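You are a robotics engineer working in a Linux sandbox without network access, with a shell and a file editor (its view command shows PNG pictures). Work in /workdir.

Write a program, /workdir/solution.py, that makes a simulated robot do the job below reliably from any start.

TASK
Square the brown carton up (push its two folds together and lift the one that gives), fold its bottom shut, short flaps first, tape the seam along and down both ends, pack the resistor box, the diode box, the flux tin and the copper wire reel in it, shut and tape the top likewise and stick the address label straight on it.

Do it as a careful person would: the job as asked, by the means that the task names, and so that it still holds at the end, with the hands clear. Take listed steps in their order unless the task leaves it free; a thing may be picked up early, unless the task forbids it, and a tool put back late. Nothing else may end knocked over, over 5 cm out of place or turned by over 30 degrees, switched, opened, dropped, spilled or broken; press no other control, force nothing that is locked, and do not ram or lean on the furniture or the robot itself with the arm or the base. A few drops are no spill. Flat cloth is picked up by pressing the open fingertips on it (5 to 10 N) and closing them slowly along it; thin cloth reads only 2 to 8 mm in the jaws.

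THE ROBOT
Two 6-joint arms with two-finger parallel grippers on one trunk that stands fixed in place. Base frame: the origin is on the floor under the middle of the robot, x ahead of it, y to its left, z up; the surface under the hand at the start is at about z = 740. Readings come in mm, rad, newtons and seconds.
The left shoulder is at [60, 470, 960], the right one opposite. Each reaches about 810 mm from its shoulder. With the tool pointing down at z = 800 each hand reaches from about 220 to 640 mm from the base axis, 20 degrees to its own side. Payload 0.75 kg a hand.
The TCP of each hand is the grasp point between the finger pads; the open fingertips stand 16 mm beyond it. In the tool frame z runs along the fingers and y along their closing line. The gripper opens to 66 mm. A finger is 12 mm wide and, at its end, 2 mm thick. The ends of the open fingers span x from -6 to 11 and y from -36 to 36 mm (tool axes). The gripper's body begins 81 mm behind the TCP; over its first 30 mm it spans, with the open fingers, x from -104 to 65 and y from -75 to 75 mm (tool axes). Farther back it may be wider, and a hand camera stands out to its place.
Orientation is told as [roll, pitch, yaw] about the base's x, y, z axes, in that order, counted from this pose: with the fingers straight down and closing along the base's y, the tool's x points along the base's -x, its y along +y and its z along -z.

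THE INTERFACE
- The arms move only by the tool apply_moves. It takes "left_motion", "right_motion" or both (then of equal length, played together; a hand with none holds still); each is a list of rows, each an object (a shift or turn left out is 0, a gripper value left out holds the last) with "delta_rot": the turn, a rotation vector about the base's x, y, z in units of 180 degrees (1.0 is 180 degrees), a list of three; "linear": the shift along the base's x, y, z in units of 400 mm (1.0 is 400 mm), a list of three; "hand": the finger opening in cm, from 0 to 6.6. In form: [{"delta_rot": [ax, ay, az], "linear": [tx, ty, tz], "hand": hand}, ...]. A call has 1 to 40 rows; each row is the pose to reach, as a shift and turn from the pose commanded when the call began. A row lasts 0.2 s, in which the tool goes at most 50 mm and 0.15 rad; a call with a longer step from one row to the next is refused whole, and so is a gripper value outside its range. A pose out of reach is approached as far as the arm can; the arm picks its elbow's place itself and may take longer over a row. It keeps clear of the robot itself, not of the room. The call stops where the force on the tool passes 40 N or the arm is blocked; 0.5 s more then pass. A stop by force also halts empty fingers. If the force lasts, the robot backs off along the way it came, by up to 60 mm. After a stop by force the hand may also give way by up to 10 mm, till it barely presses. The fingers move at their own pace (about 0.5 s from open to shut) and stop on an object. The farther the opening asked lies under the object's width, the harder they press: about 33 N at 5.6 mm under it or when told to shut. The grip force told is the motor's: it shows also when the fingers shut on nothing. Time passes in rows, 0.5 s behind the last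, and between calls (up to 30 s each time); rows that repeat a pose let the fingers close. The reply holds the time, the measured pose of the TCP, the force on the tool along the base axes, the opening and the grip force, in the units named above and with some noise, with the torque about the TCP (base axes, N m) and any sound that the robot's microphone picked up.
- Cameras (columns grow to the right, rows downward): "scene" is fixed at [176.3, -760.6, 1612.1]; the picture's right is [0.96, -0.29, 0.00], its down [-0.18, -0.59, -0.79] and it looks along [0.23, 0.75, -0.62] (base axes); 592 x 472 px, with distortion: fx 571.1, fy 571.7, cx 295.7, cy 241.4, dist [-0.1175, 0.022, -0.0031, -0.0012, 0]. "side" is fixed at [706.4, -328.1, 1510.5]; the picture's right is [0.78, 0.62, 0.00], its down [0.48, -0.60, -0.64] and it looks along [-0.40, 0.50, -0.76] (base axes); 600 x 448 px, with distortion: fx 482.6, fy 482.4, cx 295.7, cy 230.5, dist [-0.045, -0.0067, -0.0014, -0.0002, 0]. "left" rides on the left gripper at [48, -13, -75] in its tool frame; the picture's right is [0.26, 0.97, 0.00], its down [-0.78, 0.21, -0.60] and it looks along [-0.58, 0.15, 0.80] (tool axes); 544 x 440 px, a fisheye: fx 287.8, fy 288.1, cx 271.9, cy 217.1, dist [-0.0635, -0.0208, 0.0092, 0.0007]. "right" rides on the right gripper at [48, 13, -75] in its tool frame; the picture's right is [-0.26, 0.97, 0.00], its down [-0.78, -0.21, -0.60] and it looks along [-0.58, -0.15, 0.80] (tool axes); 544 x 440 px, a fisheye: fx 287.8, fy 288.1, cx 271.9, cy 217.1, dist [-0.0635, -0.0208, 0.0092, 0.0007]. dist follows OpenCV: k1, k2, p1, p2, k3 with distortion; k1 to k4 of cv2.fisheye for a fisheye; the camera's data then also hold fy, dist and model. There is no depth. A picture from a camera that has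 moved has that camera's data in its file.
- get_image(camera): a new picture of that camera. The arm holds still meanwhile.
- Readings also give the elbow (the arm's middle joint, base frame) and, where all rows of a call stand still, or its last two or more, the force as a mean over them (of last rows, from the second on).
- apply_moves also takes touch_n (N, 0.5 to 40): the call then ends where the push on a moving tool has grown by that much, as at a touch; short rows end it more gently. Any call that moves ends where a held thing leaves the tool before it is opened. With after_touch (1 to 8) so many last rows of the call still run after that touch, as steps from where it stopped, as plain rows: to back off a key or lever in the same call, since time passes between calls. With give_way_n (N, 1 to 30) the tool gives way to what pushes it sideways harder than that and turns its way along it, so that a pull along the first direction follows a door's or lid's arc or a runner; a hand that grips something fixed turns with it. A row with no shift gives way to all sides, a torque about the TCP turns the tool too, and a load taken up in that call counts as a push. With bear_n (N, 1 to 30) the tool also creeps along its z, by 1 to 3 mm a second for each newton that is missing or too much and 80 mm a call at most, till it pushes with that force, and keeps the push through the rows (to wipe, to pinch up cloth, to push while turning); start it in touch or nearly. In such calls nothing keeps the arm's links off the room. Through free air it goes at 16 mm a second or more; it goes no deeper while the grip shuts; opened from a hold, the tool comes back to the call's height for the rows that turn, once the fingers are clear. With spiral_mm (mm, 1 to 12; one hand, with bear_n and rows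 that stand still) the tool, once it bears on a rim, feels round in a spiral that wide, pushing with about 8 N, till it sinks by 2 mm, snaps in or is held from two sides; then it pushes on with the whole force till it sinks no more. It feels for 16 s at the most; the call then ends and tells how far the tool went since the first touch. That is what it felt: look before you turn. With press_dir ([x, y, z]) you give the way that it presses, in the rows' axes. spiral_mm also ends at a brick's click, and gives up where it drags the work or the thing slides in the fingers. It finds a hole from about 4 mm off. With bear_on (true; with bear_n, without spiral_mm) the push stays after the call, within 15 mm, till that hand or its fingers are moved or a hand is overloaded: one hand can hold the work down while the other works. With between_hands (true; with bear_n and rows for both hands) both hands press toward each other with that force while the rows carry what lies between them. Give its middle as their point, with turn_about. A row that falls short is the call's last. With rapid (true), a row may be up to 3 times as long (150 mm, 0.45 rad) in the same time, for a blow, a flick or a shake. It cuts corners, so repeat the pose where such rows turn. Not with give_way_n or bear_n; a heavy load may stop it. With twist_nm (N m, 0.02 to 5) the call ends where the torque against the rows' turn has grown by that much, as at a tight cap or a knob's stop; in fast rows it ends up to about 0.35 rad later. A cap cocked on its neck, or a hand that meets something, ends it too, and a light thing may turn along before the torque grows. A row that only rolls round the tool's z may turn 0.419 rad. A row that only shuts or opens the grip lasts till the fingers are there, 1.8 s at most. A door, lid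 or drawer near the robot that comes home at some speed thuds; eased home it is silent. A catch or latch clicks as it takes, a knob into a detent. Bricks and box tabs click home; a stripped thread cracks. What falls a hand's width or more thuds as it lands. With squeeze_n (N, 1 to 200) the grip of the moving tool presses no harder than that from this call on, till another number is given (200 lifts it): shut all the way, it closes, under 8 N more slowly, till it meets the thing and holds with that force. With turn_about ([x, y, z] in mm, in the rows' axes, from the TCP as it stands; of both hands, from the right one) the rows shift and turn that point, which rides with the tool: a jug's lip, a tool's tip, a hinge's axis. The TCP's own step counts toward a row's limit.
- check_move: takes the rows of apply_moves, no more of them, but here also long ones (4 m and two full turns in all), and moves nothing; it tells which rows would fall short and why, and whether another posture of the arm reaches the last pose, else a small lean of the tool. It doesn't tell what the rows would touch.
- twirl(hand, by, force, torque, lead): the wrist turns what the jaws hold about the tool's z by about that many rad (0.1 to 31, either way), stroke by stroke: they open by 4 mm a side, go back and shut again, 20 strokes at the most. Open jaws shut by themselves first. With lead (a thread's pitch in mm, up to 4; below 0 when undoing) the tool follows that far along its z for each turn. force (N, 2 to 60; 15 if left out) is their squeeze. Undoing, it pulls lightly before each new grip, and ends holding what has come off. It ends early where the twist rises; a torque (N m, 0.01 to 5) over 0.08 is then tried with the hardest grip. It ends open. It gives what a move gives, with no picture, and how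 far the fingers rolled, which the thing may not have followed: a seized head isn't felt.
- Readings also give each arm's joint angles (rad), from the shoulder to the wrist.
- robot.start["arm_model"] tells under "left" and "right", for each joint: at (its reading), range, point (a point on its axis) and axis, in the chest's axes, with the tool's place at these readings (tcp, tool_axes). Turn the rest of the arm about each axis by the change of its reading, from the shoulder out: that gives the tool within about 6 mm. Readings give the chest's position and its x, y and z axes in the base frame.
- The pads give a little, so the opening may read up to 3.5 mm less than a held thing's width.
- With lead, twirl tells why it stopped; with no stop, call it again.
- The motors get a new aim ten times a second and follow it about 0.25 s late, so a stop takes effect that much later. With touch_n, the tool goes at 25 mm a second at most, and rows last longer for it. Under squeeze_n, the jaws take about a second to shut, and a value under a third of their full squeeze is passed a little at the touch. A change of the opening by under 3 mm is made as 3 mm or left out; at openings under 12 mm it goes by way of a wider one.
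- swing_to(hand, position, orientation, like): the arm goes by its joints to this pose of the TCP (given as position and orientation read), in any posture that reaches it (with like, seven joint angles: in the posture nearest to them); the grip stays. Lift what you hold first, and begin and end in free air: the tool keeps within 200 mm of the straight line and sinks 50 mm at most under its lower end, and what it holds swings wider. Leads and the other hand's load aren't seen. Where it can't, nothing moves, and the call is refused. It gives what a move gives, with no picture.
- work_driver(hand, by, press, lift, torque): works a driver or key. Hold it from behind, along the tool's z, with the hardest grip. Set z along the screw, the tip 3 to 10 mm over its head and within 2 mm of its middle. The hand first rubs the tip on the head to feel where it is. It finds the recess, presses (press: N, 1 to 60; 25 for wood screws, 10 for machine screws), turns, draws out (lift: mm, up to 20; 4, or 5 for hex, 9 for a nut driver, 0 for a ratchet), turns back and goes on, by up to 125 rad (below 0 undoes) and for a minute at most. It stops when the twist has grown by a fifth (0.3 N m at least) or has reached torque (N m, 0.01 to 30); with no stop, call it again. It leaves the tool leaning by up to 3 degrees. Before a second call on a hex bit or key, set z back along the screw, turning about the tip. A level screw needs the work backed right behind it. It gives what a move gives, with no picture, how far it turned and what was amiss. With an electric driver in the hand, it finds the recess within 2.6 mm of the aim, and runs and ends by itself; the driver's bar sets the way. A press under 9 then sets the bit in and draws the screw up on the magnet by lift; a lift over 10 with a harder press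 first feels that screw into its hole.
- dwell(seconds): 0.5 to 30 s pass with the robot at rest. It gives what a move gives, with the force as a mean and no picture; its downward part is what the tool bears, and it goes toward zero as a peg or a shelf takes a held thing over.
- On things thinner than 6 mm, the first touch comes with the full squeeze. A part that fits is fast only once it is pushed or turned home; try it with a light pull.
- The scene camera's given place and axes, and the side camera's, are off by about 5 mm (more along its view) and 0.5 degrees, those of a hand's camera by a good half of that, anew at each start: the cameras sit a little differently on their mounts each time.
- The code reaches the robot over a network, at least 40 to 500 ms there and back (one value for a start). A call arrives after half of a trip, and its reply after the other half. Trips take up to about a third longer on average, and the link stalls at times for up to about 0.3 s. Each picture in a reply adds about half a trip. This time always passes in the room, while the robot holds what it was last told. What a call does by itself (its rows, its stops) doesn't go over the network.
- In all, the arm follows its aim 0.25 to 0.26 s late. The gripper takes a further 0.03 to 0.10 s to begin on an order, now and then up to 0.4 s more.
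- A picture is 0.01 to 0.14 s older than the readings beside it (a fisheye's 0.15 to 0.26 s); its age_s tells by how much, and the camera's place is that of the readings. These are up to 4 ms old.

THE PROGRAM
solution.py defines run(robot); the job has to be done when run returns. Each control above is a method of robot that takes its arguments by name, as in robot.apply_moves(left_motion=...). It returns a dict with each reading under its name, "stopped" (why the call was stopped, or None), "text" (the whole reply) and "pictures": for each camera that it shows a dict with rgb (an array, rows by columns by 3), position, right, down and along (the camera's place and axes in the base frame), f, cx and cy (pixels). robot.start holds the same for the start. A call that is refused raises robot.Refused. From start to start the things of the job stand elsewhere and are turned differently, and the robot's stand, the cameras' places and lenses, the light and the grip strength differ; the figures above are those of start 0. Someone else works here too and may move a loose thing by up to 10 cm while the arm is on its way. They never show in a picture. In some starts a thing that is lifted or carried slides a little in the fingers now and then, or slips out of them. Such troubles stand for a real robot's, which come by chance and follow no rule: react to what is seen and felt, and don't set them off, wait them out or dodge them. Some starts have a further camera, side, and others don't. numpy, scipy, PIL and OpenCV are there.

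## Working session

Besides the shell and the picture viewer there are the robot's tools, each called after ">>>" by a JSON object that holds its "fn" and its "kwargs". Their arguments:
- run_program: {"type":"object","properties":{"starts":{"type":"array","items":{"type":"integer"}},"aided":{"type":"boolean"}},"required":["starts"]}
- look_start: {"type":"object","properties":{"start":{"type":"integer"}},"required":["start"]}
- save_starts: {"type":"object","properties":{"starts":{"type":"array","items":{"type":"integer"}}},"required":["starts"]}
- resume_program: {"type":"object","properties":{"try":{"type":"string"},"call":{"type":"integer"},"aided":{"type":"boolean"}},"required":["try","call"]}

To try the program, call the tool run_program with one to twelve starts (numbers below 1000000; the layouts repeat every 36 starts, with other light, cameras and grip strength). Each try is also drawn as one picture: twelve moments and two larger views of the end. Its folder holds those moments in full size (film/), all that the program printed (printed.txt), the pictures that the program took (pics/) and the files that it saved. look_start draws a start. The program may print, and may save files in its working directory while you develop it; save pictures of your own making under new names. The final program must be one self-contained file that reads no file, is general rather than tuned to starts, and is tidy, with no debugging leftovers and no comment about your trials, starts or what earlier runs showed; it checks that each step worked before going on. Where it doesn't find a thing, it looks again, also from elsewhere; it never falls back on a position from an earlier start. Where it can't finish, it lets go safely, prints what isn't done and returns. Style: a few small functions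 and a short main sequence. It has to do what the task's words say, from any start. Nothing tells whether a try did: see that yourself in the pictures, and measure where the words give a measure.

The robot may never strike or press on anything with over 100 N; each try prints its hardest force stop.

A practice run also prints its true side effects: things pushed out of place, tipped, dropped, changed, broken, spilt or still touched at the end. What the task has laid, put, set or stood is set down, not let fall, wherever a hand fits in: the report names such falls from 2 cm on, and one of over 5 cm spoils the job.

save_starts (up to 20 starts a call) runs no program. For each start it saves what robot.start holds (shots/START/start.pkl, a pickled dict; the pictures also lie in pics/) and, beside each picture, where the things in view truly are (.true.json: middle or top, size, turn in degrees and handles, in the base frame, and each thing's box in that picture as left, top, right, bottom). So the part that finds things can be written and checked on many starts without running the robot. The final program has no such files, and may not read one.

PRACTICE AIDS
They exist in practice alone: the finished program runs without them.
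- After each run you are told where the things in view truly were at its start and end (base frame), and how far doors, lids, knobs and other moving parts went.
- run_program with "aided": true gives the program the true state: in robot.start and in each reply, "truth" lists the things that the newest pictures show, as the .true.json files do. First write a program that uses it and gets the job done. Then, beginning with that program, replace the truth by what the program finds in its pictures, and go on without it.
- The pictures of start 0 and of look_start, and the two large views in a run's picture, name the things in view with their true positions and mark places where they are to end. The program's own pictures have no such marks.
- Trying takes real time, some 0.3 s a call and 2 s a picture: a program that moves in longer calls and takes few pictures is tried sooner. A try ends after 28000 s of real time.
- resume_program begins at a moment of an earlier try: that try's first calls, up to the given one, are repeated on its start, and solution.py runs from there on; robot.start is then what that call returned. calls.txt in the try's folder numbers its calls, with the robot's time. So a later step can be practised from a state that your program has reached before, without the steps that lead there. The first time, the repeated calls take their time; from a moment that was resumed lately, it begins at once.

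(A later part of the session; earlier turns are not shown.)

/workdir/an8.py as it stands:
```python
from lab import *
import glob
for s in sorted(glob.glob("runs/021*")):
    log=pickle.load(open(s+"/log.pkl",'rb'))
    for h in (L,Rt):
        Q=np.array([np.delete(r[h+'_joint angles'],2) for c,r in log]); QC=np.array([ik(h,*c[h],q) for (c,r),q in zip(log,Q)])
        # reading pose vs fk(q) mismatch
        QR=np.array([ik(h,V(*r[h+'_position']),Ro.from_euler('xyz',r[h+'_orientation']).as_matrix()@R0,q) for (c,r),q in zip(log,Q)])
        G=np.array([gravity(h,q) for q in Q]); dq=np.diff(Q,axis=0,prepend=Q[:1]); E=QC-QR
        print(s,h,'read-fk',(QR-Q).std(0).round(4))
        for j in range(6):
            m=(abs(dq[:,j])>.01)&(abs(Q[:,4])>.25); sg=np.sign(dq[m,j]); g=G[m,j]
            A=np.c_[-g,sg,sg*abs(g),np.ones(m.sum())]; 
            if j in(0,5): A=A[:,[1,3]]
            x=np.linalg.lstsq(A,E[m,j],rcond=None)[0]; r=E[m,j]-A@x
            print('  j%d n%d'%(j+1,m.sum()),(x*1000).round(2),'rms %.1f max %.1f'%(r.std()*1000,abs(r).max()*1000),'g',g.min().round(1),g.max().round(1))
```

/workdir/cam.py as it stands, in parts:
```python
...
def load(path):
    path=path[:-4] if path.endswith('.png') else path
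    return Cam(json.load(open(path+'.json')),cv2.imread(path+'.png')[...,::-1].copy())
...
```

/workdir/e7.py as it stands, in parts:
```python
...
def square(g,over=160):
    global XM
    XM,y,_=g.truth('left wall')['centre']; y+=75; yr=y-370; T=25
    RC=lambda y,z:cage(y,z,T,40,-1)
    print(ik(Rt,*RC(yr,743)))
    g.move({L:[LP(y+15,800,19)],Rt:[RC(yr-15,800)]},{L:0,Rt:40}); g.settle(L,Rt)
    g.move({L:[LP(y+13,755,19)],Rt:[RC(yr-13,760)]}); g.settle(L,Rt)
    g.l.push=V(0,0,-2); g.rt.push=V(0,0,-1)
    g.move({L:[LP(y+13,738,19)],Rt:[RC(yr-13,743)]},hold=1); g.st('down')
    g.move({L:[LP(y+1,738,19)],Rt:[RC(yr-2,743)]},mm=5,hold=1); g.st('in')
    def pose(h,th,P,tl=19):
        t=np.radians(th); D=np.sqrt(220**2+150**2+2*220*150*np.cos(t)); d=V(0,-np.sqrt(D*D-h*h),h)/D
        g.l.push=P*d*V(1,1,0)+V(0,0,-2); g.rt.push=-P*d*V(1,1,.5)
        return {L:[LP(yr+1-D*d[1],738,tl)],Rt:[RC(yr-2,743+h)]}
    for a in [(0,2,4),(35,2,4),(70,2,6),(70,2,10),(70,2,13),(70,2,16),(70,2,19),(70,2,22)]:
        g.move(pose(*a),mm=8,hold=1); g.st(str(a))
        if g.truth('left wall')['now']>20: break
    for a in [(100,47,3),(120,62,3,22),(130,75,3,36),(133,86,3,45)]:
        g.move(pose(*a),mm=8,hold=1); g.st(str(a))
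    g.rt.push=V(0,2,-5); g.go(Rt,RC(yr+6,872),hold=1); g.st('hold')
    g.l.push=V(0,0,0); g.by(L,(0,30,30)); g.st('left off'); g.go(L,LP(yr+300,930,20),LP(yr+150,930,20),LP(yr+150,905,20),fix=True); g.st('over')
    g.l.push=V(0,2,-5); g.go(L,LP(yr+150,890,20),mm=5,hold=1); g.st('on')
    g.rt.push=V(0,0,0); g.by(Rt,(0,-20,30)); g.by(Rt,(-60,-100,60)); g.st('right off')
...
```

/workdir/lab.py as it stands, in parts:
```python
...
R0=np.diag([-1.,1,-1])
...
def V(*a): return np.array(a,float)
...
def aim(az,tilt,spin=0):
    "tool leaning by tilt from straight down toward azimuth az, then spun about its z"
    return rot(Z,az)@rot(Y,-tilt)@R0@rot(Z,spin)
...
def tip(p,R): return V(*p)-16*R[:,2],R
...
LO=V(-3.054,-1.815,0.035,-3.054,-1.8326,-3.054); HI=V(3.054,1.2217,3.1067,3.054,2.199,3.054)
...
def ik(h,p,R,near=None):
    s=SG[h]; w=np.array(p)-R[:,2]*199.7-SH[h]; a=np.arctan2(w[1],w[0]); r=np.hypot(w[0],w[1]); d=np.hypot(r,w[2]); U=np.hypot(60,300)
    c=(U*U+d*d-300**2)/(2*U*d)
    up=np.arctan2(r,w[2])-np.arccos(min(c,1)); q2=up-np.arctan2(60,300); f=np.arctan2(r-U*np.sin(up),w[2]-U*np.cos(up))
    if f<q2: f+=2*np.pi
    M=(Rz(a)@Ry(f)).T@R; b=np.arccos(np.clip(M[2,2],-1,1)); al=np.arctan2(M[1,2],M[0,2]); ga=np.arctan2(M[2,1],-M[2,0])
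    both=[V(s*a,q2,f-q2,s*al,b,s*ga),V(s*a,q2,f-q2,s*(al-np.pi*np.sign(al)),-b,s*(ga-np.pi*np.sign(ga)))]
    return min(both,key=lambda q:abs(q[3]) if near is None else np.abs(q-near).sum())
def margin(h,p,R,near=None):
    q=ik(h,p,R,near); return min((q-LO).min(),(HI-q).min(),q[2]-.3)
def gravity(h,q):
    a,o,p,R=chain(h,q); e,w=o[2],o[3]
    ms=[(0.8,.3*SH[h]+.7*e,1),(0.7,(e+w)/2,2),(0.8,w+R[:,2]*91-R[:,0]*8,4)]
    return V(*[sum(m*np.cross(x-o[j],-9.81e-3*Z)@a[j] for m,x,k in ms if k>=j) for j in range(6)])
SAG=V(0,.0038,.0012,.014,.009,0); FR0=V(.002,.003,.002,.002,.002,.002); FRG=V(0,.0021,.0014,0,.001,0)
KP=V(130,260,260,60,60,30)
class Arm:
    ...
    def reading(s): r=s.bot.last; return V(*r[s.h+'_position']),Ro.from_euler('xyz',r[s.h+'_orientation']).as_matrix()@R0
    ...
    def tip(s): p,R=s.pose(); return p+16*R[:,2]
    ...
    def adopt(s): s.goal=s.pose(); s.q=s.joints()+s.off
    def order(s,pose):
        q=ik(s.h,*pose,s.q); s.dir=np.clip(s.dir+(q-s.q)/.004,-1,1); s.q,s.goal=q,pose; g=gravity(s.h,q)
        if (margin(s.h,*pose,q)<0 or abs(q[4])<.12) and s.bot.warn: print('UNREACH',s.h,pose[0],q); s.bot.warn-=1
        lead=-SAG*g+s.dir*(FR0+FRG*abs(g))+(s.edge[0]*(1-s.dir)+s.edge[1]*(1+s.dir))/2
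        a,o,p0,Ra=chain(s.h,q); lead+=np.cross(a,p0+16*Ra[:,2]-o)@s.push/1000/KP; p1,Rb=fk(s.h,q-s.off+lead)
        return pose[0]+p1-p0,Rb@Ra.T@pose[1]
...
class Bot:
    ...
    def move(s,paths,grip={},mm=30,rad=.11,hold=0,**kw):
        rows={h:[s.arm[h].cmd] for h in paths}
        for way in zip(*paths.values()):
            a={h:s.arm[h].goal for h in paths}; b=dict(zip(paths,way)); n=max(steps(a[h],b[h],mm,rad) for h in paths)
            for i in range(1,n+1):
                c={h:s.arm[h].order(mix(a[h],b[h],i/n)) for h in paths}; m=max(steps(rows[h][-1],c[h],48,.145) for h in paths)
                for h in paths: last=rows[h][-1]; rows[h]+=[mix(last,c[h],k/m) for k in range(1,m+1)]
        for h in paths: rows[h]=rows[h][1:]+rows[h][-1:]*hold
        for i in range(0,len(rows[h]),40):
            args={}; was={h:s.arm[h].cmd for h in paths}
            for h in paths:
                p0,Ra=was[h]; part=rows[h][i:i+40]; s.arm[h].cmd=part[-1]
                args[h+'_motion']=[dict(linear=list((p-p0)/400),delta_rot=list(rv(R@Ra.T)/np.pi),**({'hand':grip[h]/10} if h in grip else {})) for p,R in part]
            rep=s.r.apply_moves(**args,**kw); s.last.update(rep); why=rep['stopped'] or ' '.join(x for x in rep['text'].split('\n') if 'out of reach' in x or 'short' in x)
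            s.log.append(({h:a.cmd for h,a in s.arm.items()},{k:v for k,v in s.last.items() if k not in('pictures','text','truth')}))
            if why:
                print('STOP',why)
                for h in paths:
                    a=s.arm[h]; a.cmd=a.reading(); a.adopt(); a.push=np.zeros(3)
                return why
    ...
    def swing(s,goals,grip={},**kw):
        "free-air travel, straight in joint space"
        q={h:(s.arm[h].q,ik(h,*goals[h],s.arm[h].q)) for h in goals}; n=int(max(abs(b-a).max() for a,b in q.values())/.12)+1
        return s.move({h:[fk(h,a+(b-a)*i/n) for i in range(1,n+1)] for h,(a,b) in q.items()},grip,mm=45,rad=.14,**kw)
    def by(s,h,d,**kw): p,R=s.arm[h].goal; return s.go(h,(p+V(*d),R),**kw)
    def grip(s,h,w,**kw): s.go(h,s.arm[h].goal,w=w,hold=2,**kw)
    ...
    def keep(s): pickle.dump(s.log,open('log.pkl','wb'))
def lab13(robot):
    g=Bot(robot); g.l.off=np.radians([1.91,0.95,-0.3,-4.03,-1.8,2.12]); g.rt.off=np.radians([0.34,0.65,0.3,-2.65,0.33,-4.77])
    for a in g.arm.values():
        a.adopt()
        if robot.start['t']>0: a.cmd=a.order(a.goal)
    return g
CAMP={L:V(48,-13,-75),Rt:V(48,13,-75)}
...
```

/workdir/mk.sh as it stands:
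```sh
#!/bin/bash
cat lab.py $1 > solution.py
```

>>> {"fn": "run_program", "kwargs": {"starts": [13], "aided": true}}

```text
start 13: the program ran to its end; ended at 205 s after 106 calls; force stops 0; side effects: none; picture: runs/021_start13/film.png
truly, at the start (base frame, mm): resistor box middle [296.0, 14.0, 755.0], turned 74.0 degrees; brown carton inside top [395.0, 345.0, 818.0], turned -90.0 degrees; diode box middle [450.0, 29.0, 754.0], turned 63.0 degrees; flux tin middle [406.0, -80.0, 753.0], turned -90.0 degrees; copper wire reel middle [320.0, -96.0, 756.0], turned -90.0 degrees; address label middle [545.0, -25.0, 815.0], turned -90.0 degrees; brown carton left bottom flap middle [355.0, 380.0, 748.0], turned to 0.0 degrees (shut 90.0, open 0.0); brown carton front bottom flap middle [351.0, 345.0, 742.0], turned to 0.0 degrees (shut 90.0, open 0.0); brown carton left wall middle [440.0, 380.0, 748.0], turned to 2.0 degrees (shut 90.0, open 0.0); brown carton back bottom flap middle [351.0, 195.0, 751.0], turned to 0.0 degrees (shut 90.0, open 0.0); brown carton right bottom flap middle [355.0, 160.0, 744.0], turned to -0.0 degrees (shut 90.0, open 0.0); red tape gun middle [443.0, 550.0, 769.0], turned 0.0 degrees; brown carton left top flap middle [525.0, 380.0, 748.0], turned to 0.0 degrees (shut 90.0, open 0.0); black banana plug middle [329.0, -191.0, 746.0], turned 90.0 degrees; brown carton front top flap middle [529.0, 345.0, 742.0], turned to 0.0 degrees (shut 90.0, open 0.0); brown carton back wall middle [440.0, 195.0, 751.0], turned to 178.0 degrees (shut 90.0, open 0.0)
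truly, at the end (base frame, mm): resistor box middle [296.0, 14.0, 755.0], turned 74.0 degrees; brown carton inside top [395.0, 345.0, 818.0], turned -90.0 degrees; diode box middle [450.0, 29.0, 754.0], turned 63.0 degrees; flux tin middle [406.0, -80.0, 753.0], turned -90.0 degrees; copper wire reel middle [320.0, -96.0, 756.0], turned -90.0 degrees; address label middle [545.0, -25.0, 815.0], turned -90.0 degrees; label feeder middle [571.0, -25.0, 777.0], turned -90.0 degrees; brown carton left wall middle [440.0, 380.0, 748.0], turned to 2.0 degrees (shut 90.0, open 0.0); brown carton front bottom flap middle [351.0, 345.0, 742.0], turned to 0.0 degrees (shut 90.0, open 0.0); brown carton back wall middle [440.0, 195.0, 751.0], turned to 178.0 degrees (shut 90.0, open 0.0); brown carton left bottom flap middle [355.0, 380.0, 748.0], turned to 0.0 degrees (shut 90.0, open 0.0); brown carton back bottom flap middle [351.0, 195.0, 751.0], turned to 0.0 degrees (shut 90.0, open 0.0); brown carton right top flap middle [525.0, 160.0, 744.0], turned to -0.0 degrees (shut 90.0, open 0.0); brown carton front top flap middle [529.0, 345.0, 742.0], turned to 0.0 degrees (shut 90.0, open 0.0); brown carton right wall middle [440.0, 160.0, 744.0], turned to 2.0 degrees (shut 90.0, open 0.0); brown carton left top flap middle [525.0, 380.0, 748.0], turned to 0.0 degrees (shut 90.0, open 0.0)
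truly, parts that move: brown carton left bottom flap turns from 90 (shut) to 0 (open) degrees: 0 at the start, 0 to 0 on the way, 0 at the end; brown carton front bottom flap turns from 90 (shut) to 0 (open) degrees: 0 at the start, 0 to 0 on the way, 0 at the end; brown carton left wall turns from 90 (shut) to 0 (open) degrees: 2 at the start, 2 to 2 on the way, 2 at the end; brown carton back bottom flap turns from 90 (shut) to 0 (open) degrees: 0 at the start, 0 to 0 on the way, 0 at the end; brown carton right bottom flap turns from 90 (shut) to 0 (open) degrees: -0 at the start, -0 to -0 on the way, -0 at the end; brown carton left top flap turns from 90 (shut) to 0 (open) degrees: 0 at the start, 0 to 0 on the way, 0 at the end; brown carton front top flap turns from 90 (shut) to 0 (open) degrees: 0 at the start, 0 to 0 on the way, 0 at the end; brown carton back wall turns from 90 (shut) to 0 (open) degrees: 178 at the start, 178 to 178 on the way, 178 at the end
UNREACH right [424.65  80.7  915.87] [0.95 1.14 0.2  0.12 1.44 1.25]
UNREACH right [424.65  80.7  915.87] [0.95 1.14 0.2  0.12 1.44 1.25]
UNREACH right [427.23  75.9  918.02] [0.94 1.1  0.27 0.11 1.42 1.14]
STOP stopped in row 11 (left hand): the arm was blocked; the commanded pose is now the measured one
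UNREACH right [461.02  15.71 987.01] [ 0.87  0.44  1.59  1.77  0.02 -1.2 ]
UNREACH right [473.02  15.67 997.03] [ 0.89  0.45  1.54  1.88 -0.09 -1.24]
STOP right hand out of reach, approached as far as the arm can: row 6 (row 6: the arm can't take that pose from this posture; short by 6.0 mm and 0.035 rad)
UNREACH right [ 466.39   16.32 1011.5 ] [ 0.86  0.41  1.56  1.21  0.05 -0.67]
UNREACH right [ 476.39   16.32 1011.5 ] [ 0.84  0.43  1.53  1.1   0.07 -0.57]
UNREACH right [ 476.39    6.32 1011.5 ] [ 0.83  0.41  1.56  1.35  0.08 -0.82]
UNREACH right [ 476.39   -3.68 1011.5 ] [ 0.81  0.39  1.6   1.54  0.09 -1.01]
UNREACH right [ 476.39   -3.68 1003.17] [ 0.81  0.4   1.61  1.8   0.09 -1.28]
 [411.4, 296.5, 992.6]
left_orientation: [-0.597, -0.208, 0.463]
left_ft_force: [-0.2, -0.4, 2.0]
left_wrist_torque: [0.03, 0.12, -0.04]
left_gripper_width: 66.1
left_finger_force: 0.1
left_joint angles: [0.316, -0.175, 0.0, 2.126, 0.464, 0.677, 0.424]
left_elbow: [65.9, 468.1, 1266.0]
right_position: [615.2, -16.5, 953.7]
right_orientation: [0.445, -0.668, 0.435]
right_ft_force: [-4.2, -3.7, -0.1]
right_wrist_torque: [0.08, -0.07, -0.03]
right_gripper_width: 66.1
right_finger_force: 0.1
right_joint angles: [0.59, 1.11, 0.0, 0.274, 0.394, 1.073, -0.066]
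right_elbow: [304.9, -305.8, 1040.1]
right hand out of reach, approached as far as the arm can: row 5 (row 5: the arm is stretched; short by 27.0 mm and 0.0 rad)
right joints allow a turn about the tool's z of: [3.142, -2.967]
chest position: [0.1, 0.0, 960.0]
chest axes: [[1.0, 0.0, 0.0], [0.0, 1.0, 0.0], [0.0, 0.0, 1.0]]
stops so far: 1
[615.4, -16.4, 954.5] 06.0, -305.0, 1038.1]
right joints allow a turn about the tool's z of: [3.142, -2.967]
chest position: [0.1, 0.0, 960.0]
chest axes: [[1.0, 0.0, 0.0], [0.0, 1.0, 0.0], [0.0, 0.0, 1.0]]
stops so far: 1
```

```bash
cd /workdir; python3 an8.py
```

```text
runs/021_start13 left read-fk [0. 0. 0. 0. 0. 0.]
  j1 n55 [ 6.04 -1.5 ] rms 15.2 max 97.3 g 0.0 0.0
  j2 n79 [ 7.68 -7.94  8.61 13.75] rms 28.5 max 218.0 g 0.5 6.1
  j3 n95 [ -6.73  -1.32   5.05 -16.57] rms 47.4 max 449.1 g 1.7 4.0
  j4 n66 [-7.17  4.17  9.94  6.49] rms 37.2 max 268.3 g -0.5 0.4
  j5 n93 [-2.59  4.32 -2.43 -5.65] rms 12.6 max 58.3 g -0.6 0.6
  j6 n85 [ 6.55 -2.22] rms 51.3 max 444.7 g 0.0 0.0
runs/021_start13 right read-fk [0. 0. 0. 0. 0. 0.]
  j1 n62 [0.83 2.27] rms 7.2 max 14.4 g 0.0 0.0
  j2 n88 [ 5.85  1.94  2.71 49.97] rms 17.6 max 95.9 g 5.4 9.4
  j3 n98 [ -6.44 -37.8   14.46 -21.47] rms 39.1 max 230.8 g 3.2 3.8
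  j4 n69 [-36.87  -0.5   10.52  10.71] rms 23.4 max 51.5 g -0.6 0.0
  j5 n94 [-12.65   6.02   1.93 -19.23] rms 28.2 max 132.5 g -0.2 0.5
  j6 n87 [-0.5  -5.96] rms 20.8 max 53.4 g 0.0 0.0
```

```bash
cd /workdir; cat > an8.py <<'E'
from lab import *
import glob
log=pickle.load(open('runs/021_start13/log.pkl','rb'))
st=[i for i,(c,r) in enumerate(log) if r['stopped']]; oo=[i for i,(c,r) in enumerate(log) if any('out of reach' in k for k in r)]; print(st,oo[:1]); log=log[:oo[0]]
for h in (L,Rt):
    Q=np.array([np.delete(r[h+'_joint angles'],2) for c,r in log]); QC=np.array([ik(h,*c[h],q) for (c,r),q in zip(log,Q)])
    G=np.array([gravity(h,q) for q in Q]); dq=np.diff(Q,axis=0,prepend=Q[:1]); E=QC-Q; ok=np.ones(len(Q),bool); ok[st]=False
    for j in range(6):
        m=(abs(dq[:,j])>.01)&(abs(Q[:,4])>.25)&ok&(Q[:,2]>.4); sg=np.sign(dq[m,j]); g=G[m,j]
        A=np.c_[-g,sg,sg*abs(g),np.ones(m.sum())]; 
        if j in(0,5): A=A[:,[1,3]]
        x=np.linalg.lstsq(A,E[m,j],rcond=None)[0]; r=E[m,j]-A@x
        print(h,'j%d n%d'%(j+1,m.sum()),(x*1000).round(2),'rms %.1f max %.1f'%(r.std()*1000,abs(r).max()*1000),'g',g.min().round(1),g.max().round(1))
        if h==Rt and j==1:
            for k in np.flatnonzero(m)[:40]: print('%d g%.1f dq%.0f e%.0f;'%(k,G[k,j],dq[k,j]*1000,E[k,j]*1000),end=' ')
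            print()
print(log[st[0]][1]['left_joint angles'],log[st[0]][1]['left_position'],log[st[0]][1]['left_elbow'])
E
python3 an8.py
```

```text
[28] [84]
left j1 n44 [2.21 2.09] rms 3.9 max 9.5 g 0.0 0.0
left j2 n63 [ 2.52  7.58  1.57 -1.34] rms 5.1 max 12.5 g 0.5 5.7
left j3 n77 [-0.23 14.2  -1.77 -0.68] rms 4.9 max 13.6 g 1.7 4.0
left j4 n55 [-2.52 -5.34 22.76 -0.97] rms 8.0 max 25.9 g -0.5 0.4
left j5 n74 [-0.72  2.86 -2.23 -3.66] rms 6.9 max 15.6 g -0.6 0.6
left j6 n68 [0.71 5.36] rms 9.5 max 22.1 g 0.0 0.0
right j1 n50 [-0.1   2.14] rms 7.7 max 15.1 g 0.0 0.0
right j2 n72 [ 6.09  4.37  2.48 54.2 ] rms 17.3 max 94.6 g 5.4 9.4
1 g8.4 dq-83 e-23; 2 g8.5 dq42 e22; 4 g5.9 dq-482 e-28; 5 g5.6 dq-37 e-22; 6 g5.5 dq-35 e-26; 7 g5.6 dq34 e8; 8 g8.9 dq588 e-5; 9 g8.9 dq15 e-3; 10 g8.7 dq-66 e-46; 11 g8.9 dq58 e-1; 12 g8.8 dq15 e17; 13 g8.4 dq-89 e-23; 15 g8.6 dq45 e20; 16 g9.2 dq152 e32; 17 g9.4 dq94 e119; 20 g8.1 dq-382 e-33; 21 g8.3 dq50 e13; 22 g8.4 dq18 e11; 23 g8.3 dq-16 e-30; 24 g5.8 dq-473 e-11; 25 g5.4 dq-49 e-5; 26 g5.7 dq42 e23; 27 g5.8 dq35 e26; 30 g8.6 dq-98 e-32; 31 g8.9 dq96 e13; 32 g8.5 dq-135 e-24; 35 g8.2 dq-66 e-22; 36 g7.7 dq-100 e1; 37 g7.9 dq39 e42; 38 g7.6 dq-48 e3; 39 g7.7 dq32 e47; 40 g6.1 dq-243 e9; 41 g5.9 dq-47 e8; 42 g6.0 dq37 e51; 43 g5.8 dq-23 e14; 44 g5.7 dq-108 e11; 45 g5.9 dq35 e44; 46 g5.8 dq-21 e6; 47 g5.9 dq21 e44; 48 g8.7 dq604 e25; 
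right j3 n82 [-16.65  -5.83   5.8  -55.71] rms 42.0 max 227.3 g 3.2 3.8
right j4 n57 [-56.47  -2.55  14.46  18.98] rms 24.2 max 46.4 g -0.4 -0.0
right j5 n77 [-32.31   2.99  13.73 -28.04] rms 30.0 max 132.2 g -0.1 0.5
right j6 n73 [-0.46 -7.  ] rms 22.4 max 50.0 g 0.0 0.0
[-0.721, -0.141, 0.0, 2.393, 0.997, 1.487, -1.047] [317.1, 473.4, 981.9] [73.1, 481.0, 1265.0]
```

```bash
cd /workdir; python3 - <<'E'
s=open('lab.py').read()
s=s.replace("    def by(s,h,d","""    def anchor(s,h):
        "make the commanded pose known"
        a=s.arm[h]; a.cmd=p,R=a.reading(); rep=s.r.swing_to(hand=h,position=list(p),orientation=list(Ro.from_matrix(R@R0).as_euler('xyz')),like=s.last[h+'_joint angles']); s.last.update(rep); a.adopt()
    def by(s,h,d""")
open('lab.py','w').write(s)
E
cat > e8.py <<'E'
def run(robot):
    g=lab13(robot); rng=np.random.default_rng(2)
    for h in (L,Rt): p=g.arm[h].reading()[0]; t=g.last['t']; g.anchor(h); print(g.arm[h].reading()[0]-p,g.last['t']-t)
    for i in range(22):
        P={}
        for h in (L,Rt):
            while 1:
                if h==L: p=V(rng.uniform(280,520),rng.uniform(220,430),rng.uniform(860,1100)); R=aim(rng.uniform(-70,0),rng.uniform(0,70),rng.uniform(-90,20))
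                else: p=V(rng.uniform(280,480),rng.uniform(-200,60),rng.uniform(860,980)); R=aim(rng.uniform(40,100),rng.uniform(10,70),rng.uniform(-20,90))
                q=ik(h,*tip(p,R))
                if margin(h,*tip(p,R))>.3 and q[4]>.45 and abs(q[3])<1.4 and q[0]>-.2: break
            P[h]=tip(p,R)
        g.swing(P,hold=1)
        for d in rng.permutation([V(0,0,25),V(0,0,-25),V(15,0,0),V(0,-20,0)])[:3]:
            g.move({h:[(g.arm[h].goal[0]+d,g.arm[h].goal[1])] for h in P},hold=1,mm=10)
    g.keep()
E
./mk.sh e8.py; cat > an8.py <<'E'
from lab import *
import glob
for f in sorted(glob.glob('runs/022*')):
  log=pickle.load(open(f+'/log.pkl','rb'))
  for h in (L,Rt):
    Q=np.array([np.delete(r[h+'_joint angles'],2) for c,r in log]); QC=np.array([ik(h,*c[h],q) for (c,r),q in zip(log,Q)])
    G=np.array([gravity(h,q) for q in Q]); dq=np.diff(Q,axis=0,prepend=Q[:1]); E=QC-Q; o=f[-7:]+' '+h
    for j in range(6):
        m=(abs(dq[:,j])>.01)&(abs(Q[:,4])>.25)&(Q[:,2]>.4); sg=np.sign(dq[m,j]); g=G[m,j]
        A=np.c_[-g,sg,sg*abs(g),np.ones(m.sum())]; 
        if j in(0,5): A=A[:,[1,3]]
        if j in(3,4): A=A[:,[0,1,3]]
        x=np.linalg.lstsq(A,E[m,j],rcond=None)[0]; r=E[m,j]-A@x
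        o+=' |j%d %s rms%.1f'%(j+1,(x*1000).round(1),r.std()*1000)
    print(o)
E
```

```text
(no output)
```

>>> {"fn": "run_program", "kwargs": {"starts": [13,2], "aided": true}}

```text
start 13: the program ran to its end; ended at 179 s after 90 calls; force stops 0; side effects: none; picture: runs/022_start13/film.png
truly, at the start (base frame, mm): resistor box middle [296.0, 14.0, 755.0], turned 74.0 degrees; brown carton inside top [395.0, 345.0, 818.0], turned -90.0 degrees; diode box middle [450.0, 29.0, 754.0], turned 63.0 degrees; flux tin middle [406.0, -80.0, 753.0], turned -90.0 degrees; copper wire reel middle [320.0, -96.0, 756.0], turned -90.0 degrees; address label middle [545.0, -25.0, 815.0], turned -90.0 degrees; brown carton left bottom flap middle [355.0, 380.0, 748.0], turned to 0.0 degrees (shut 90.0, open 0.0); brown carton front bottom flap middle [351.0, 345.0, 742.0], turned to 0.0 degrees (shut 90.0, open 0.0); brown carton left wall middle [440.0, 380.0, 748.0], turned to 2.0 degrees (shut 90.0, open 0.0); brown carton back bottom flap middle [351.0, 195.0, 751.0], turned to 0.0 degrees (shut 90.0, open 0.0); brown carton right bottom flap middle [355.0, 160.0, 744.0], turned to -0.0 degrees (shut 90.0, open 0.0); red tape gun middle [443.0, 550.0, 769.0], turned 0.0 degrees; brown carton left top flap middle [525.0, 380.0, 748.0], turned to 0.0 degrees (shut 90.0, open 0.0); black banana plug middle [329.0, -191.0, 746.0], turned 90.0 degrees; brown carton front top flap middle [529.0, 345.0, 742.0], turned to 0.0 degrees (shut 90.0, open 0.0); brown carton back wall middle [440.0, 195.0, 751.0], turned to 178.0 degrees (shut 90.0, open 0.0)
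truly, at the end (base frame, mm): resistor box middle [296.0, 14.0, 755.0], turned 74.0 degrees; brown carton inside top [395.0, 345.0, 818.0], turned -90.0 degrees; diode box middle [450.0, 29.0, 754.0], turned 63.0 degrees; flux tin middle [406.0, -80.0, 753.0], turned -90.0 degrees; copper wire reel middle [320.0, -96.0, 756.0], turned -90.0 degrees; address label middle [545.0, -25.0, 815.0], turned -90.0 degrees; brown carton left bottom flap middle [355.0, 380.0, 748.0], turned to 0.0 degrees (shut 90.0, open 0.0); brown carton left wall middle [440.0, 380.0, 748.0], turned to 2.0 degrees (shut 90.0, open 0.0); brown carton front bottom flap middle [351.0, 345.0, 742.0], turned to 0.0 degrees (shut 90.0, open 0.0); brown carton left top flap middle [525.0, 380.0, 748.0], turned to 0.0 degrees (shut 90.0, open 0.0); brown carton front top flap middle [529.0, 345.0, 742.0], turned to 0.0 degrees (shut 90.0, open 0.0); brown carton back bottom flap middle [351.0, 195.0, 751.0], turned to 0.0 degrees (shut 90.0, open 0.0); brown carton back wall middle [440.0, 195.0, 751.0], turned to 178.0 degrees (shut 90.0, open 0.0); blue banana plug middle [391.0, -188.0, 746.0], turned 90.0 degrees; red tape gun middle [443.0, 550.0, 769.0], turned 0.0 degrees; black banana plug middle [329.0, -191.0, 746.0], turned 90.0 degrees
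truly, parts that move: brown carton left bottom flap turns from 90 (shut) to 0 (open) degrees: 0 at the start, 0 to 0 on the way, 0 at the end; brown carton front bottom flap turns from 90 (shut) to 0 (open) degrees: 0 at the start, 0 to 0 on the way, 0 at the end; brown carton left wall turns from 90 (shut) to 0 (open) degrees: 2 at the start, 2 to 2 on the way, 2 at the end; brown carton back bottom flap turns from 90 (shut) to 0 (open) degrees: 0 at the start, 0 to 0 on the way, 0 at the end; brown carton right bottom flap turns from 90 (shut) to 0 (open) degrees: -0 at the start, -0 to -0 on the way, -0 at the end; brown carton left top flap turns from 90 (shut) to 0 (open) degrees: 0 at the start, 0 to 0 on the way, 0 at the end; brown carton front top flap turns from 90 (shut) to 0 (open) degrees: 0 at the start, 0 to 0 on the way, 0 at the end; brown carton back wall turns from 90 (shut) to 0 (open) degrees: 178 at the start, 178 to 178 on the way, 178 at the end
[ 0.  -0.5 -0.1] 0.9
[ 0.3  0.6 -9. ] 0.9
UNREACH right [ 491.42 -130.12  999.75] [ 0.67  0.18  1.9  -1.49  0.01  1.19]
UNREACH right [ 465.11 -138.42  981.12] [ 0.65  0.14  1.99 -1.58 -0.11  1.2 ]
UNREACH right [ 455.73 -186.2   975.04] [ 0.59  0.05  2.14 -1.12 -0.08  0.97]
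UNREACH right [ 465.13 -186.58  978.62] [ 0.61  0.06  2.1  -1.   -0.01  0.93]
UNREACH right [ 471.4  -186.52  980.25] [ 0.63  0.08  2.06 -0.88  0.07  0.9 ]
UNREACH left [ 543.84  246.37 1038.68] [ 0.42  0.08  1.94  1.84  0.02 -0.95]
UNREACH left [ 543.2   246.56 1016.95] [ 0.46  0.11  1.94  1.96 -0.07 -0.98]
UNREACH left [534.11 179.1  997.99] [ 0.57  0.21  1.87  1.93 -0.06 -0.84]
UNREACH left [ 529.45  170.66 1020.98] [ 0.56  0.17  1.87  1.81  0.03 -0.79]
UNREACH right [514.37 -86.98 903.8 ] [ 0.68  0.48  1.74  2.24  0.07 -2.26]
STOP right hand out of reach, approached as far as the arm can: row 2 (row 2: joint 4 at its end (1 is at the shoulder); short by 10.0 mm and 0.035 rad)
STOP right hand out of reach, approached as far as the arm can: row 22 (row 22: joint 4 at its end (1 is at the shoulder); short by 3.0 mm and 0.07 rad)
STOP right hand out of reach, approached as far as the arm can: row 29 (row 29: joint 4 at its end (1 is at the shoulder); short by 10.0 mm and 0.087 rad)
STOP right hand out of reach, approached as far as the arm can: row 1 (row 1: joint 4 at its end (1 is at the shoulder); short by 21.0 mm and 0.035 rad)

start 2: the program ran to its end; ended at 181 s after 90 calls; force stops 0; side effects: none; picture: runs/022_start2/film.png
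truly, at the start (base frame, mm): resistor box middle [321.0, 31.0, 755.0], turned 27.0 degrees; brown carton inside top [405.0, 357.0, 818.0], turned -88.0 degrees; diode box middle [442.0, 46.0, 754.0], turned -68.0 degrees; flux tin middle [444.0, -86.0, 753.0], turned -33.0 degrees; copper wire reel middle [354.0, -105.0, 756.0], turned 40.0 degrees; address label middle [545.0, -37.0, 815.0], turned -79.0 degrees; brown carton left bottom flap middle [363.0, 391.0, 748.0], turned to 0.0 degrees (shut 90.0, open 0.0); brown carton left wall middle [448.0, 393.0, 748.0], turned to 2.0 degrees (shut 90.0, open 0.0); brown carton front bottom flap middle [360.0, 355.0, 742.0], turned to 0.0 degrees (shut 90.0, open 0.0); red tape gun middle [456.0, 549.0, 769.0], turned -1.0 degrees; brown carton left top flap middle [533.0, 395.0, 748.0], turned to 0.0 degrees (shut 90.0, open 0.0); brown carton front top flap middle [538.0, 360.0, 742.0], turned to 0.0 degrees (shut 90.0, open 0.0); black banana plug middle [329.0, -192.0, 746.0], turned 90.0 degrees; blue banana plug middle [391.0, -189.0, 746.0], turned 90.0 degrees; brown carton right bottom flap middle [369.0, 171.0, 744.0], turned to -0.0 degrees (shut 90.0, open 0.0); green banana plug middle [298.0, -225.0, 746.0], turned 90.0 degrees
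truly, at the end (base frame, mm): resistor box middle [321.0, 31.0, 755.0], turned 27.0 degrees; brown carton inside top [405.0, 357.0, 818.0], turned -88.0 degrees; diode box middle [442.0, 46.0, 754.0], turned -68.0 degrees; flux tin middle [444.0, -86.0, 753.0], turned -33.0 degrees; copper wire reel middle [354.0, -105.0, 756.0], turned 40.0 degrees; address label middle [545.0, -37.0, 815.0], turned -79.0 degrees; brown carton left bottom flap middle [363.0, 391.0, 748.0], turned to 0.0 degrees (shut 90.0, open 0.0); brown carton left wall middle [448.0, 393.0, 748.0], turned to 2.0 degrees (shut 90.0, open 0.0); brown carton front bottom flap middle [360.0, 355.0, 742.0], turned to 0.0 degrees (shut 90.0, open 0.0); brown carton left top flap middle [533.0, 395.0, 748.0], turned to 0.0 degrees (shut 90.0, open 0.0); brown carton front top flap middle [538.0, 360.0, 742.0], turned to 0.0 degrees (shut 90.0, open 0.0); brown carton back bottom flap middle [364.0, 206.0, 751.0], turned to 0.0 degrees (shut 90.0, open 0.0); brown carton back wall middle [453.0, 208.0, 751.0], turned to 178.0 degrees (shut 90.0, open 0.0); red tape gun middle [456.0, 549.0, 769.0], turned -1.0 degrees; blue banana plug middle [391.0, -189.0, 746.0], turned 90.0 degrees; black banana plug middle [329.0, -192.0, 746.0], turned 90.0 degrees
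truly, parts that move: brown carton left bottom flap turns from 90 (shut) to 0 (open) degrees: 0 at the start, 0 to 0 on the way, 0 at the end; brown carton left wall turns from 90 (shut) to 0 (open) degrees: 2 at the start, 2 to 2 on the way, 2 at the end; brown carton front bottom flap turns from 90 (shut) to 0 (open) degrees: 0 at the start, 0 to 0 on the way, 0 at the end; brown carton left top flap turns from 90 (shut) to 0 (open) degrees: 0 at the start, 0 to 0 on the way, 0 at the end; brown carton front top flap turns from 90 (shut) to 0 (open) degrees: 0 at the start, 0 to 0 on the way, 0 at the end; brown carton right bottom flap turns from 90 (shut) to 0 (open) degrees: -0 at the start, -0 to -0 on the way, -0 at the end; brown carton back bottom flap turns from 90 (shut) to 0 (open) degrees: 0 at the start, 0 to 0 on the way, 0 at the end; brown carton right wall turns from 90 (shut) to 0 (open) degrees: 2 at the start, 2 to 2 on the way, 2 at the end
[-0.1  0.   0. ] 0.9
[ 0.1  0.2 -2.5] 0.9
UNREACH right [ 467.26 -137.2   981.65] [ 0.69  0.15  1.99 -1.43  0.01  1.18]
UNREACH right [ 445.36 -144.19  967.96] [ 0.66  0.11  2.06 -1.52 -0.11  1.19]
UNREACH right [ 455.73 -186.2   975.04] [ 0.59  0.05  2.14 -1.12 -0.08  0.97]
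UNREACH right [ 465.13 -186.58  978.62] [ 0.61  0.06  2.1  -1.   -0.01  0.93]
UNREACH right [ 471.4  -186.52  980.25] [ 0.63  0.08  2.06 -0.88  0.07  0.9 ]
UNREACH left [ 543.84  246.37 1038.68] [ 0.42  0.08  1.94  1.84  0.02 -0.95]
UNREACH left [ 543.2   246.56 1016.95] [ 0.46  0.11  1.94  1.96 -0.07 -0.98]
UNREACH left [534.11 179.1  997.99] [ 0.57  0.21  1.87  1.93 -0.06 -0.84]
UNREACH left [ 529.45  170.66 1020.98] [ 0.56  0.17  1.87  1.81  0.03 -0.79]
UNREACH right [514.37 -86.98 903.8 ] [ 0.68  0.48  1.74  2.24  0.07 -2.26]
STOP right hand out of reach, approached as far as the arm can: row 2 (row 2: joint 4 at its end (1 is at the shoulder); short by 10.0 mm and 0.035 rad)
STOP right hand out of reach, approached as far as the arm can: row 21 (row 21: joint 4 at its end (1 is at the shoulder); short by 3.0 mm and 0.07 rad)
STOP right hand out of reach, approached as far as the arm can: row 26 (row 26: joint 4 at its end (1 is at the shoulder); short by 10.0 mm and 0.087 rad)
STOP right hand out of reach, approached as far as the arm can: row 1 (row 1: joint 4 at its end (1 is at the shoulder); short by 23.0 mm and 0.035 rad)
```

```bash
cd /workdir; python3 an8.py
```

```text
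start13 left |j1 [ 9.6 -4.5] rms41.1 |j2 [ 7.7 -3.8  6.5  8.6] rms17.5 |j3 [-23.9 -95.7  34.2 -62.7] rms54.3 |j4 [29.3 12.2  2.6] rms45.5 |j5 [ 12.1   8.3 -10.9] rms39.5 |j6 [11.7 -2.7] rms59.3
start13 right |j1 [ 5.5 13.1] rms17.4 |j2 [ 3.3  2.   2.7 20.4] rms25.1 |j3 [-11.8   6.5   1.  -31.1] rms30.3 |j4 [ 79.9   8.7 -35.4] rms33.9 |j5 [239.8 -30.6   7.4] rms250.8 |j6 [-13.9  -7.3] rms118.7
_start2 left |j1 [ 9.9 -2.9] rms44.3 |j2 [ 8.9 -9.4  8.1 14.1] rms20.4 |j3 [ -25.9 -117.7   41.1  -64.9] rms58.4 |j4 [26.3 14.8  7.8] rms49.2 |j5 [ 27.3  10.4 -12.3] rms42.2 |j6 [13.1 -5.5] rms64.1
_start2 right |j1 [ 6.6 14.7] rms20.2 |j2 [ 4.2  2.6  2.7 28.1] rms28.7 |j3 [-11.6   6.7   0.9 -28.7] rms33.3 |j4 [111.    3.2 -47.2] rms35.7 |j5 [298.8 -38.8  10.1] rms260.8 |j6 [-13.4 -21.3] rms104.2
```

```bash
cd /workdir; python3 - <<'E'
s=open('an8.py').read()
s=s.replace("  for h in (L,Rt):","  n=[i for i,(c,r) in enumerate(log) if any('out of reach' in k for k in r)][0]; log=log[:n]; print(n)\n  for h in (L,Rt):")
open('an8.py','w').write(s)
E
python3 an8.py
```

```text
35
start13 left |j1 [2.5 1.5] rms1.9 |j2 [ 4.4  4.7  3.2 -1. ] rms2.0 |j3 [ 0.1 15.2 -1.9 -5.3] rms2.3 |j4 [17.1  2.8 -3.4] rms3.9 |j5 [ 3.6  3.4 -0.8] rms3.1 |j6 [3.4 2.8] rms4.7
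start13 right |j1 [ 2.4 -0.5] rms3.5 |j2 [ 3.3  7.8  1.6 -2.3] rms2.0 |j3 [ 0.9  9.4 -0.1 -1.2] rms3.6 |j4 [-3.2  4.4  6.9] rms7.5 |j5 [ 7.   3.8 -1.6] rms3.9 |j6 [ 0.5 -5. ] rms9.8
35
_start2 left |j1 [1.9 2.6] rms3.4 |j2 [ -0.7  12.9  -1.4 -10.9] rms2.9 |j3 [ 0.9 14.8 -2.  -3.5] rms3.0 |j4 [12.5  2.6 -0.7] rms3.6 |j5 [9.9 4.5 0. ] rms3.5 |j6 [2.6 3. ] rms4.6
_start2 right |j1 [ 3.  -0.5] rms3.8 |j2 [ 3.   8.3  1.8 -4.4] rms3.7 |j3 [4.1 8.5 0.1 9.4] rms4.8 |j4 [ 6.3 -0.5  5.1] rms6.3 |j5 [10.9  4.2 -0.1] rms3.6 |j6 [ 0.2 -5.4] rms10.3
```

```bash
cd /workdir; python3 - <<'E'
s=open('lab.py').read()
a=s.index("    both=[V(s*a"); b=s.index("def margin")
s=s[:a]+"    return V(s*a,q2,f-q2,s*al,b,s*ga)\n"+s[b:]
s=s.replace("return min((q-LO).min(),(HI-q).min(),q[2]-.3)","return min((q-LO).min(),(HI-q).min(),q[2]-.3,q[4]-.15)")
s=s.replace("SAG=V(0,.0038,.0012,.014,.009,0); FR0=V(.002,.003,.002,.002,.002,.002); FRG=V(0,.0021,.0014,0,.001,0)","SAG=V(0,.0036,.0015,.012,.008,0); FR0=V(.0024,.005,.005,.003,.0035,.002); FRG=V(0,.002,.0013,0,0,0)")
s=s.replace("a=s.arm[h]; a.cmd=p,R=a.reading(); rep=","a=s.arm[h]; a.adopt(); a.dir*=0; a.push=np.zeros(3); a.cmd=p,R=a.order(a.goal); rep=").replace("s.last.update(rep); a.adopt()","s.last.update(rep)")
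s=s.replace("""                for h in paths:
                    a=s.arm[h]; a.cmd=a.reading(); a.adopt(); a.push=np.zeros(3)
""","""                for h in paths: s.anchor(h)
""")
a=s.index("    for a in g.arm.values():\n        a.adopt()")
b=s.index("    return g",a)
s=s[:a]+"    for h in (L,Rt): g.anchor(h)\n"+s[b:]
open('lab.py','w').write(s)
s=open('e7.py').read()
s=s.replace("[(0,2,4),(35,2,4),(70,2,6),(70,2,10),(70,2,13),(70,2,16),(70,2,19),(70,2,22)]","[(0,2,6),(40,2,8),(40,2,12),(40,2,15),(40,2,18),(40,2,21)]").replace("['now']>20","['now']>10")
s=s.replace("for a in [(100,47,3)","for a in [(70,30,7),(100,47,4)")
open('e7.py','w').write(s)
E
./mk.sh e7.py
```

```text
(no output)
```

>>> {"fn": "run_program", "kwargs": {"starts": [13], "aided": true}}

```text
start 13: the program ran to its end; ended at 62 s after 48 calls; force stops 2, the hardest at 40 N; side effects: none; picture: runs/023_start13/film.png
truly, at the start (base frame, mm): resistor box middle [296.0, 14.0, 755.0], turned 74.0 degrees; brown carton inside top [395.0, 345.0, 818.0], turned -90.0 degrees; diode box middle [450.0, 29.0, 754.0], turned 63.0 degrees; flux tin middle [406.0, -80.0, 753.0], turned -90.0 degrees; copper wire reel middle [320.0, -96.0, 756.0], turned -90.0 degrees; address label middle [545.0, -25.0, 815.0], turned -90.0 degrees; brown carton left bottom flap middle [355.0, 380.0, 748.0], turned to 0.0 degrees (shut 90.0, open 0.0); brown carton front bottom flap middle [351.0, 345.0, 742.0], turned to 0.0 degrees (shut 90.0, open 0.0); brown carton left wall middle [440.0, 380.0, 748.0], turned to 2.0 degrees (shut 90.0, open 0.0); brown carton back bottom flap middle [351.0, 195.0, 751.0], turned to 0.0 degrees (shut 90.0, open 0.0); brown carton right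 bottom flap middle [355.0, 160.0, 744.0], turned to -0.0 degrees (shut 90.0, open 0.0); red tape gun middle [443.0, 550.0, 769.0], turned 0.0 degrees; brown carton left top flap middle [525.0, 380.0, 748.0], turned to 0.0 degrees (shut 90.0, open 0.0); black banana plug middle [329.0, -191.0, 746.0], turned 90.0 degrees; brown carton front top flap middle [529.0, 345.0, 742.0], turned to 0.0 degrees (shut 90.0, open 0.0); brown carton back wall middle [440.0, 195.0, 751.0], turned to 178.0 degrees (shut 90.0, open 0.0)
truly, at the end (base frame, mm): resistor box middle [296.0, 14.0, 755.0], turned 74.0 degrees; brown carton inside top [344.0, 286.0, 836.0], turned -92.0 degrees; diode box middle [450.0, 29.0, 754.0], turned 63.0 degrees; flux tin middle [406.0, -80.0, 753.0], turned -90.0 degrees; copper wire reel middle [320.0, -96.0, 756.0], turned -90.0 degrees; address label middle [545.0, -25.0, 815.0], turned -90.0 degrees; brown carton left wall middle [395.0, 312.0, 767.0], turned to 2.0 degrees (shut 90.0, open 0.0); brown carton back wall middle [390.0, 128.0, 792.0], turned to 178.0 degrees (shut 90.0, open 0.0); brown carton front top flap middle [483.0, 275.0, 772.0], turned to -0.1 degrees (shut 90.0, open 0.0); brown carton left top flap middle [480.0, 310.0, 774.0], turned to 0.1 degrees (shut 90.0, open 0.0); brown carton front bottom flap middle [306.0, 278.0, 757.0], turned to 1.3 degrees (shut 90.0, open 0.0); brown carton left bottom flap middle [311.0, 313.0, 759.0], turned to -0.8 degrees (shut 90.0, open 0.0); brown carton back top flap middle [478.0, 127.0, 800.0], turned to -1.2 degrees (shut 90.0, open 0.0); brown carton back bottom flap middle [302.0, 130.0, 784.0], turned to -0.3 degrees (shut 90.0, open 0.0); brown carton right wall middle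 [390.0, 93.0, 789.0], turned to 2.0 degrees (shut 90.0, open 0.0); brown carton right top flap middle [474.0, 91.0, 797.0], turned to -0.3 degrees (shut 90.0, open 0.0)
truly, parts that move: brown carton left bottom flap turns from 90 (shut) to 0 (open) degrees: 0 at the start, -0.8 to 0 on the way, -0.8 at the end; brown carton front bottom flap turns from 90 (shut) to 0 (open) degrees: 0 at the start, 0 to 1.3 on the way, 1.3 at the end; brown carton left wall turns from 90 (shut) to 0 (open) degrees: 2 at the start, 2 to 2 on the way, 2 at the end; brown carton back bottom flap turns from 90 (shut) to 0 (open) degrees: 0 at the start, -0.3 to 0 on the way, -0.3 at the end; brown carton right bottom flap turns from 90 (shut) to 0 (open) degrees: -0 at the start, -0 to -0 on the way, -0 at the end; brown carton left top flap turns from 90 (shut) to 0 (open) degrees: 0 at the start, 0 to 0.1 on the way, 0.1 at the end; brown carton front top flap turns from 90 (shut) to 0 (open) degrees: 0 at the start, -0.1 to 0 on the way, -0.1 at the end; brown carton back wall turns from 90 (shut) to 0 (open) degrees: 178 at the start, 178 to 178 on the way, 178 at the end
48 rw2@389,159,744
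in t26 |l 396,456,736 e0,-1,2 F3,0,-1 w0 |r 396,98,747 e0,2,4 F-8,-12,2 w40 | lw2@396,379,748 rw2@389,159,744
(0, 2, 6) t28 |l 394,455,735 e2,0,3 F1,7,-1 w0 |r 396,102,749 e0,-2,3 F-7,-18,2 w42 | lw2@395,380,748 rw2@390,159,744
(40, 2, 8) t30 |l 393,454,735 e3,-1,2 F1,10,-3 w0 |r 400,104,797 e-4,-4,-5 F5,-3,-2 w42 | lw2@396,380,758 rw2@392,161,783
(40, 2, 12) t31 |l 393,454,736 e3,-1,2 F4,18,-2 w0 |r 400,104,798 e-4,-4,-7 F4,-12,-1 w43 | lw2@395,380,758 rw2@392,161,783
(40, 2, 15) t32 |l 392,453,735 e4,0,3 F3,21,-2 w0 |r 401,105,799 e-5,-5,-7 F12,-4,1 w44 | lw2@395,379,758 rw2@393,160,784
(40, 2, 18) t33 |l 392,452,736 e4,0,2 F1,24,-4 w0 |r 401,105,800 e-5,-5,-8 F4,-20,0 w45 | lw2@395,379,758 rw2@393,160,784
(40, 2, 21) t34 |l 390,452,736 e5,1,2 F0,26,-4 w0 |r 403,105,800 e-6,-5,-9 F7,-18,1 w46 | lw2@394,378,758 rw2@394,160,784
(70, 30, 7) t36 |l 394,442,735 e2,-6,3 F4,16,-5 w0 |r 403,98,822 e-7,3,-1 F-1,-15,-1 w43 | lw2@397,370,763 rw2@394,153,803
(100, 47, 4) t38 |l 394,410,736 e2,0,2 F3,6,-7 w0 |r 400,102,861 e-4,-2,-10 F-1,-10,0 w40 | lw2@398,343,776 rw2@397,138,857
(120, 62, 3, 22) t40 |l 395,386,736 e1,-5,2 F-1,10,7 w0 |r 401,101,887 e-5,-1,-16 F-3,-8,0 w39 | lw2@400,322,783 rw2@401,127,886
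STOP stopped in row 5 (left hand): the force on the tool passed its limit at 40 N (the readings are from after the stop); the commanded pose is now the measured one
(130, 75, 3, 36) t43 |l 396,371,736 e0,0,0 F0,0,1 w0 |r 403,98,893 e0,0,-2 F-2,-4,-3 w40 | lw2@401,308,786 rw2@403,117,896
STOP stopped in row 5 (left hand): the force on the tool passed its limit at 40 N (the readings are from after the stop); the commanded pose is now the measured one
(133, 86, 3, 45) t47 |l 396,365,736 e0,0,0 F1,1,0 w0 |r 404,100,894 e0,0,-2 F4,4,0 w41 | lw2@402,305,787 rw2@404,116,900
STOP stopped in row 3 (right hand): the held thing left the tool; the commanded pose is now the measured one
hold t49 |l 397,366,736 e0,-1,0 F-1,0,0 w0 |r 405,105,900 e0,-2,-4 F6,7,6 w37 | lw2@402,307,788 rw2@405,120,905
left off t50 |l 395,396,762 e1,0,3 F3,-1,-4 w0 |r 405,104,904 e0,-1,-9 F-8,-12,-2 w40 | lw2@401,309,787 rw2@405,122,903
over t57 |l 395,235,903 e1,-1,2 F1,0,2 w0 |r 405,104,905 e0,-1,-9 F-3,-5,-2 w40 | lw2@401,310,787 rw2@405,122,903
on t59 |l 395,239,882 e1,-5,8 F1,1,2 w0 |r 405,104,904 e0,-1,-9 F-4,-5,-1 w40 | lw2@401,310,787 rw2@405,122,903
right off t62 |l 394,239,882 e2,-5,8 F1,0,2 w0 |r 347,-15,977 e-2,-2,9 F5,6,1 w40 | bt-1 fb1 lw2@395,312,767 rw2@390,93,789
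```

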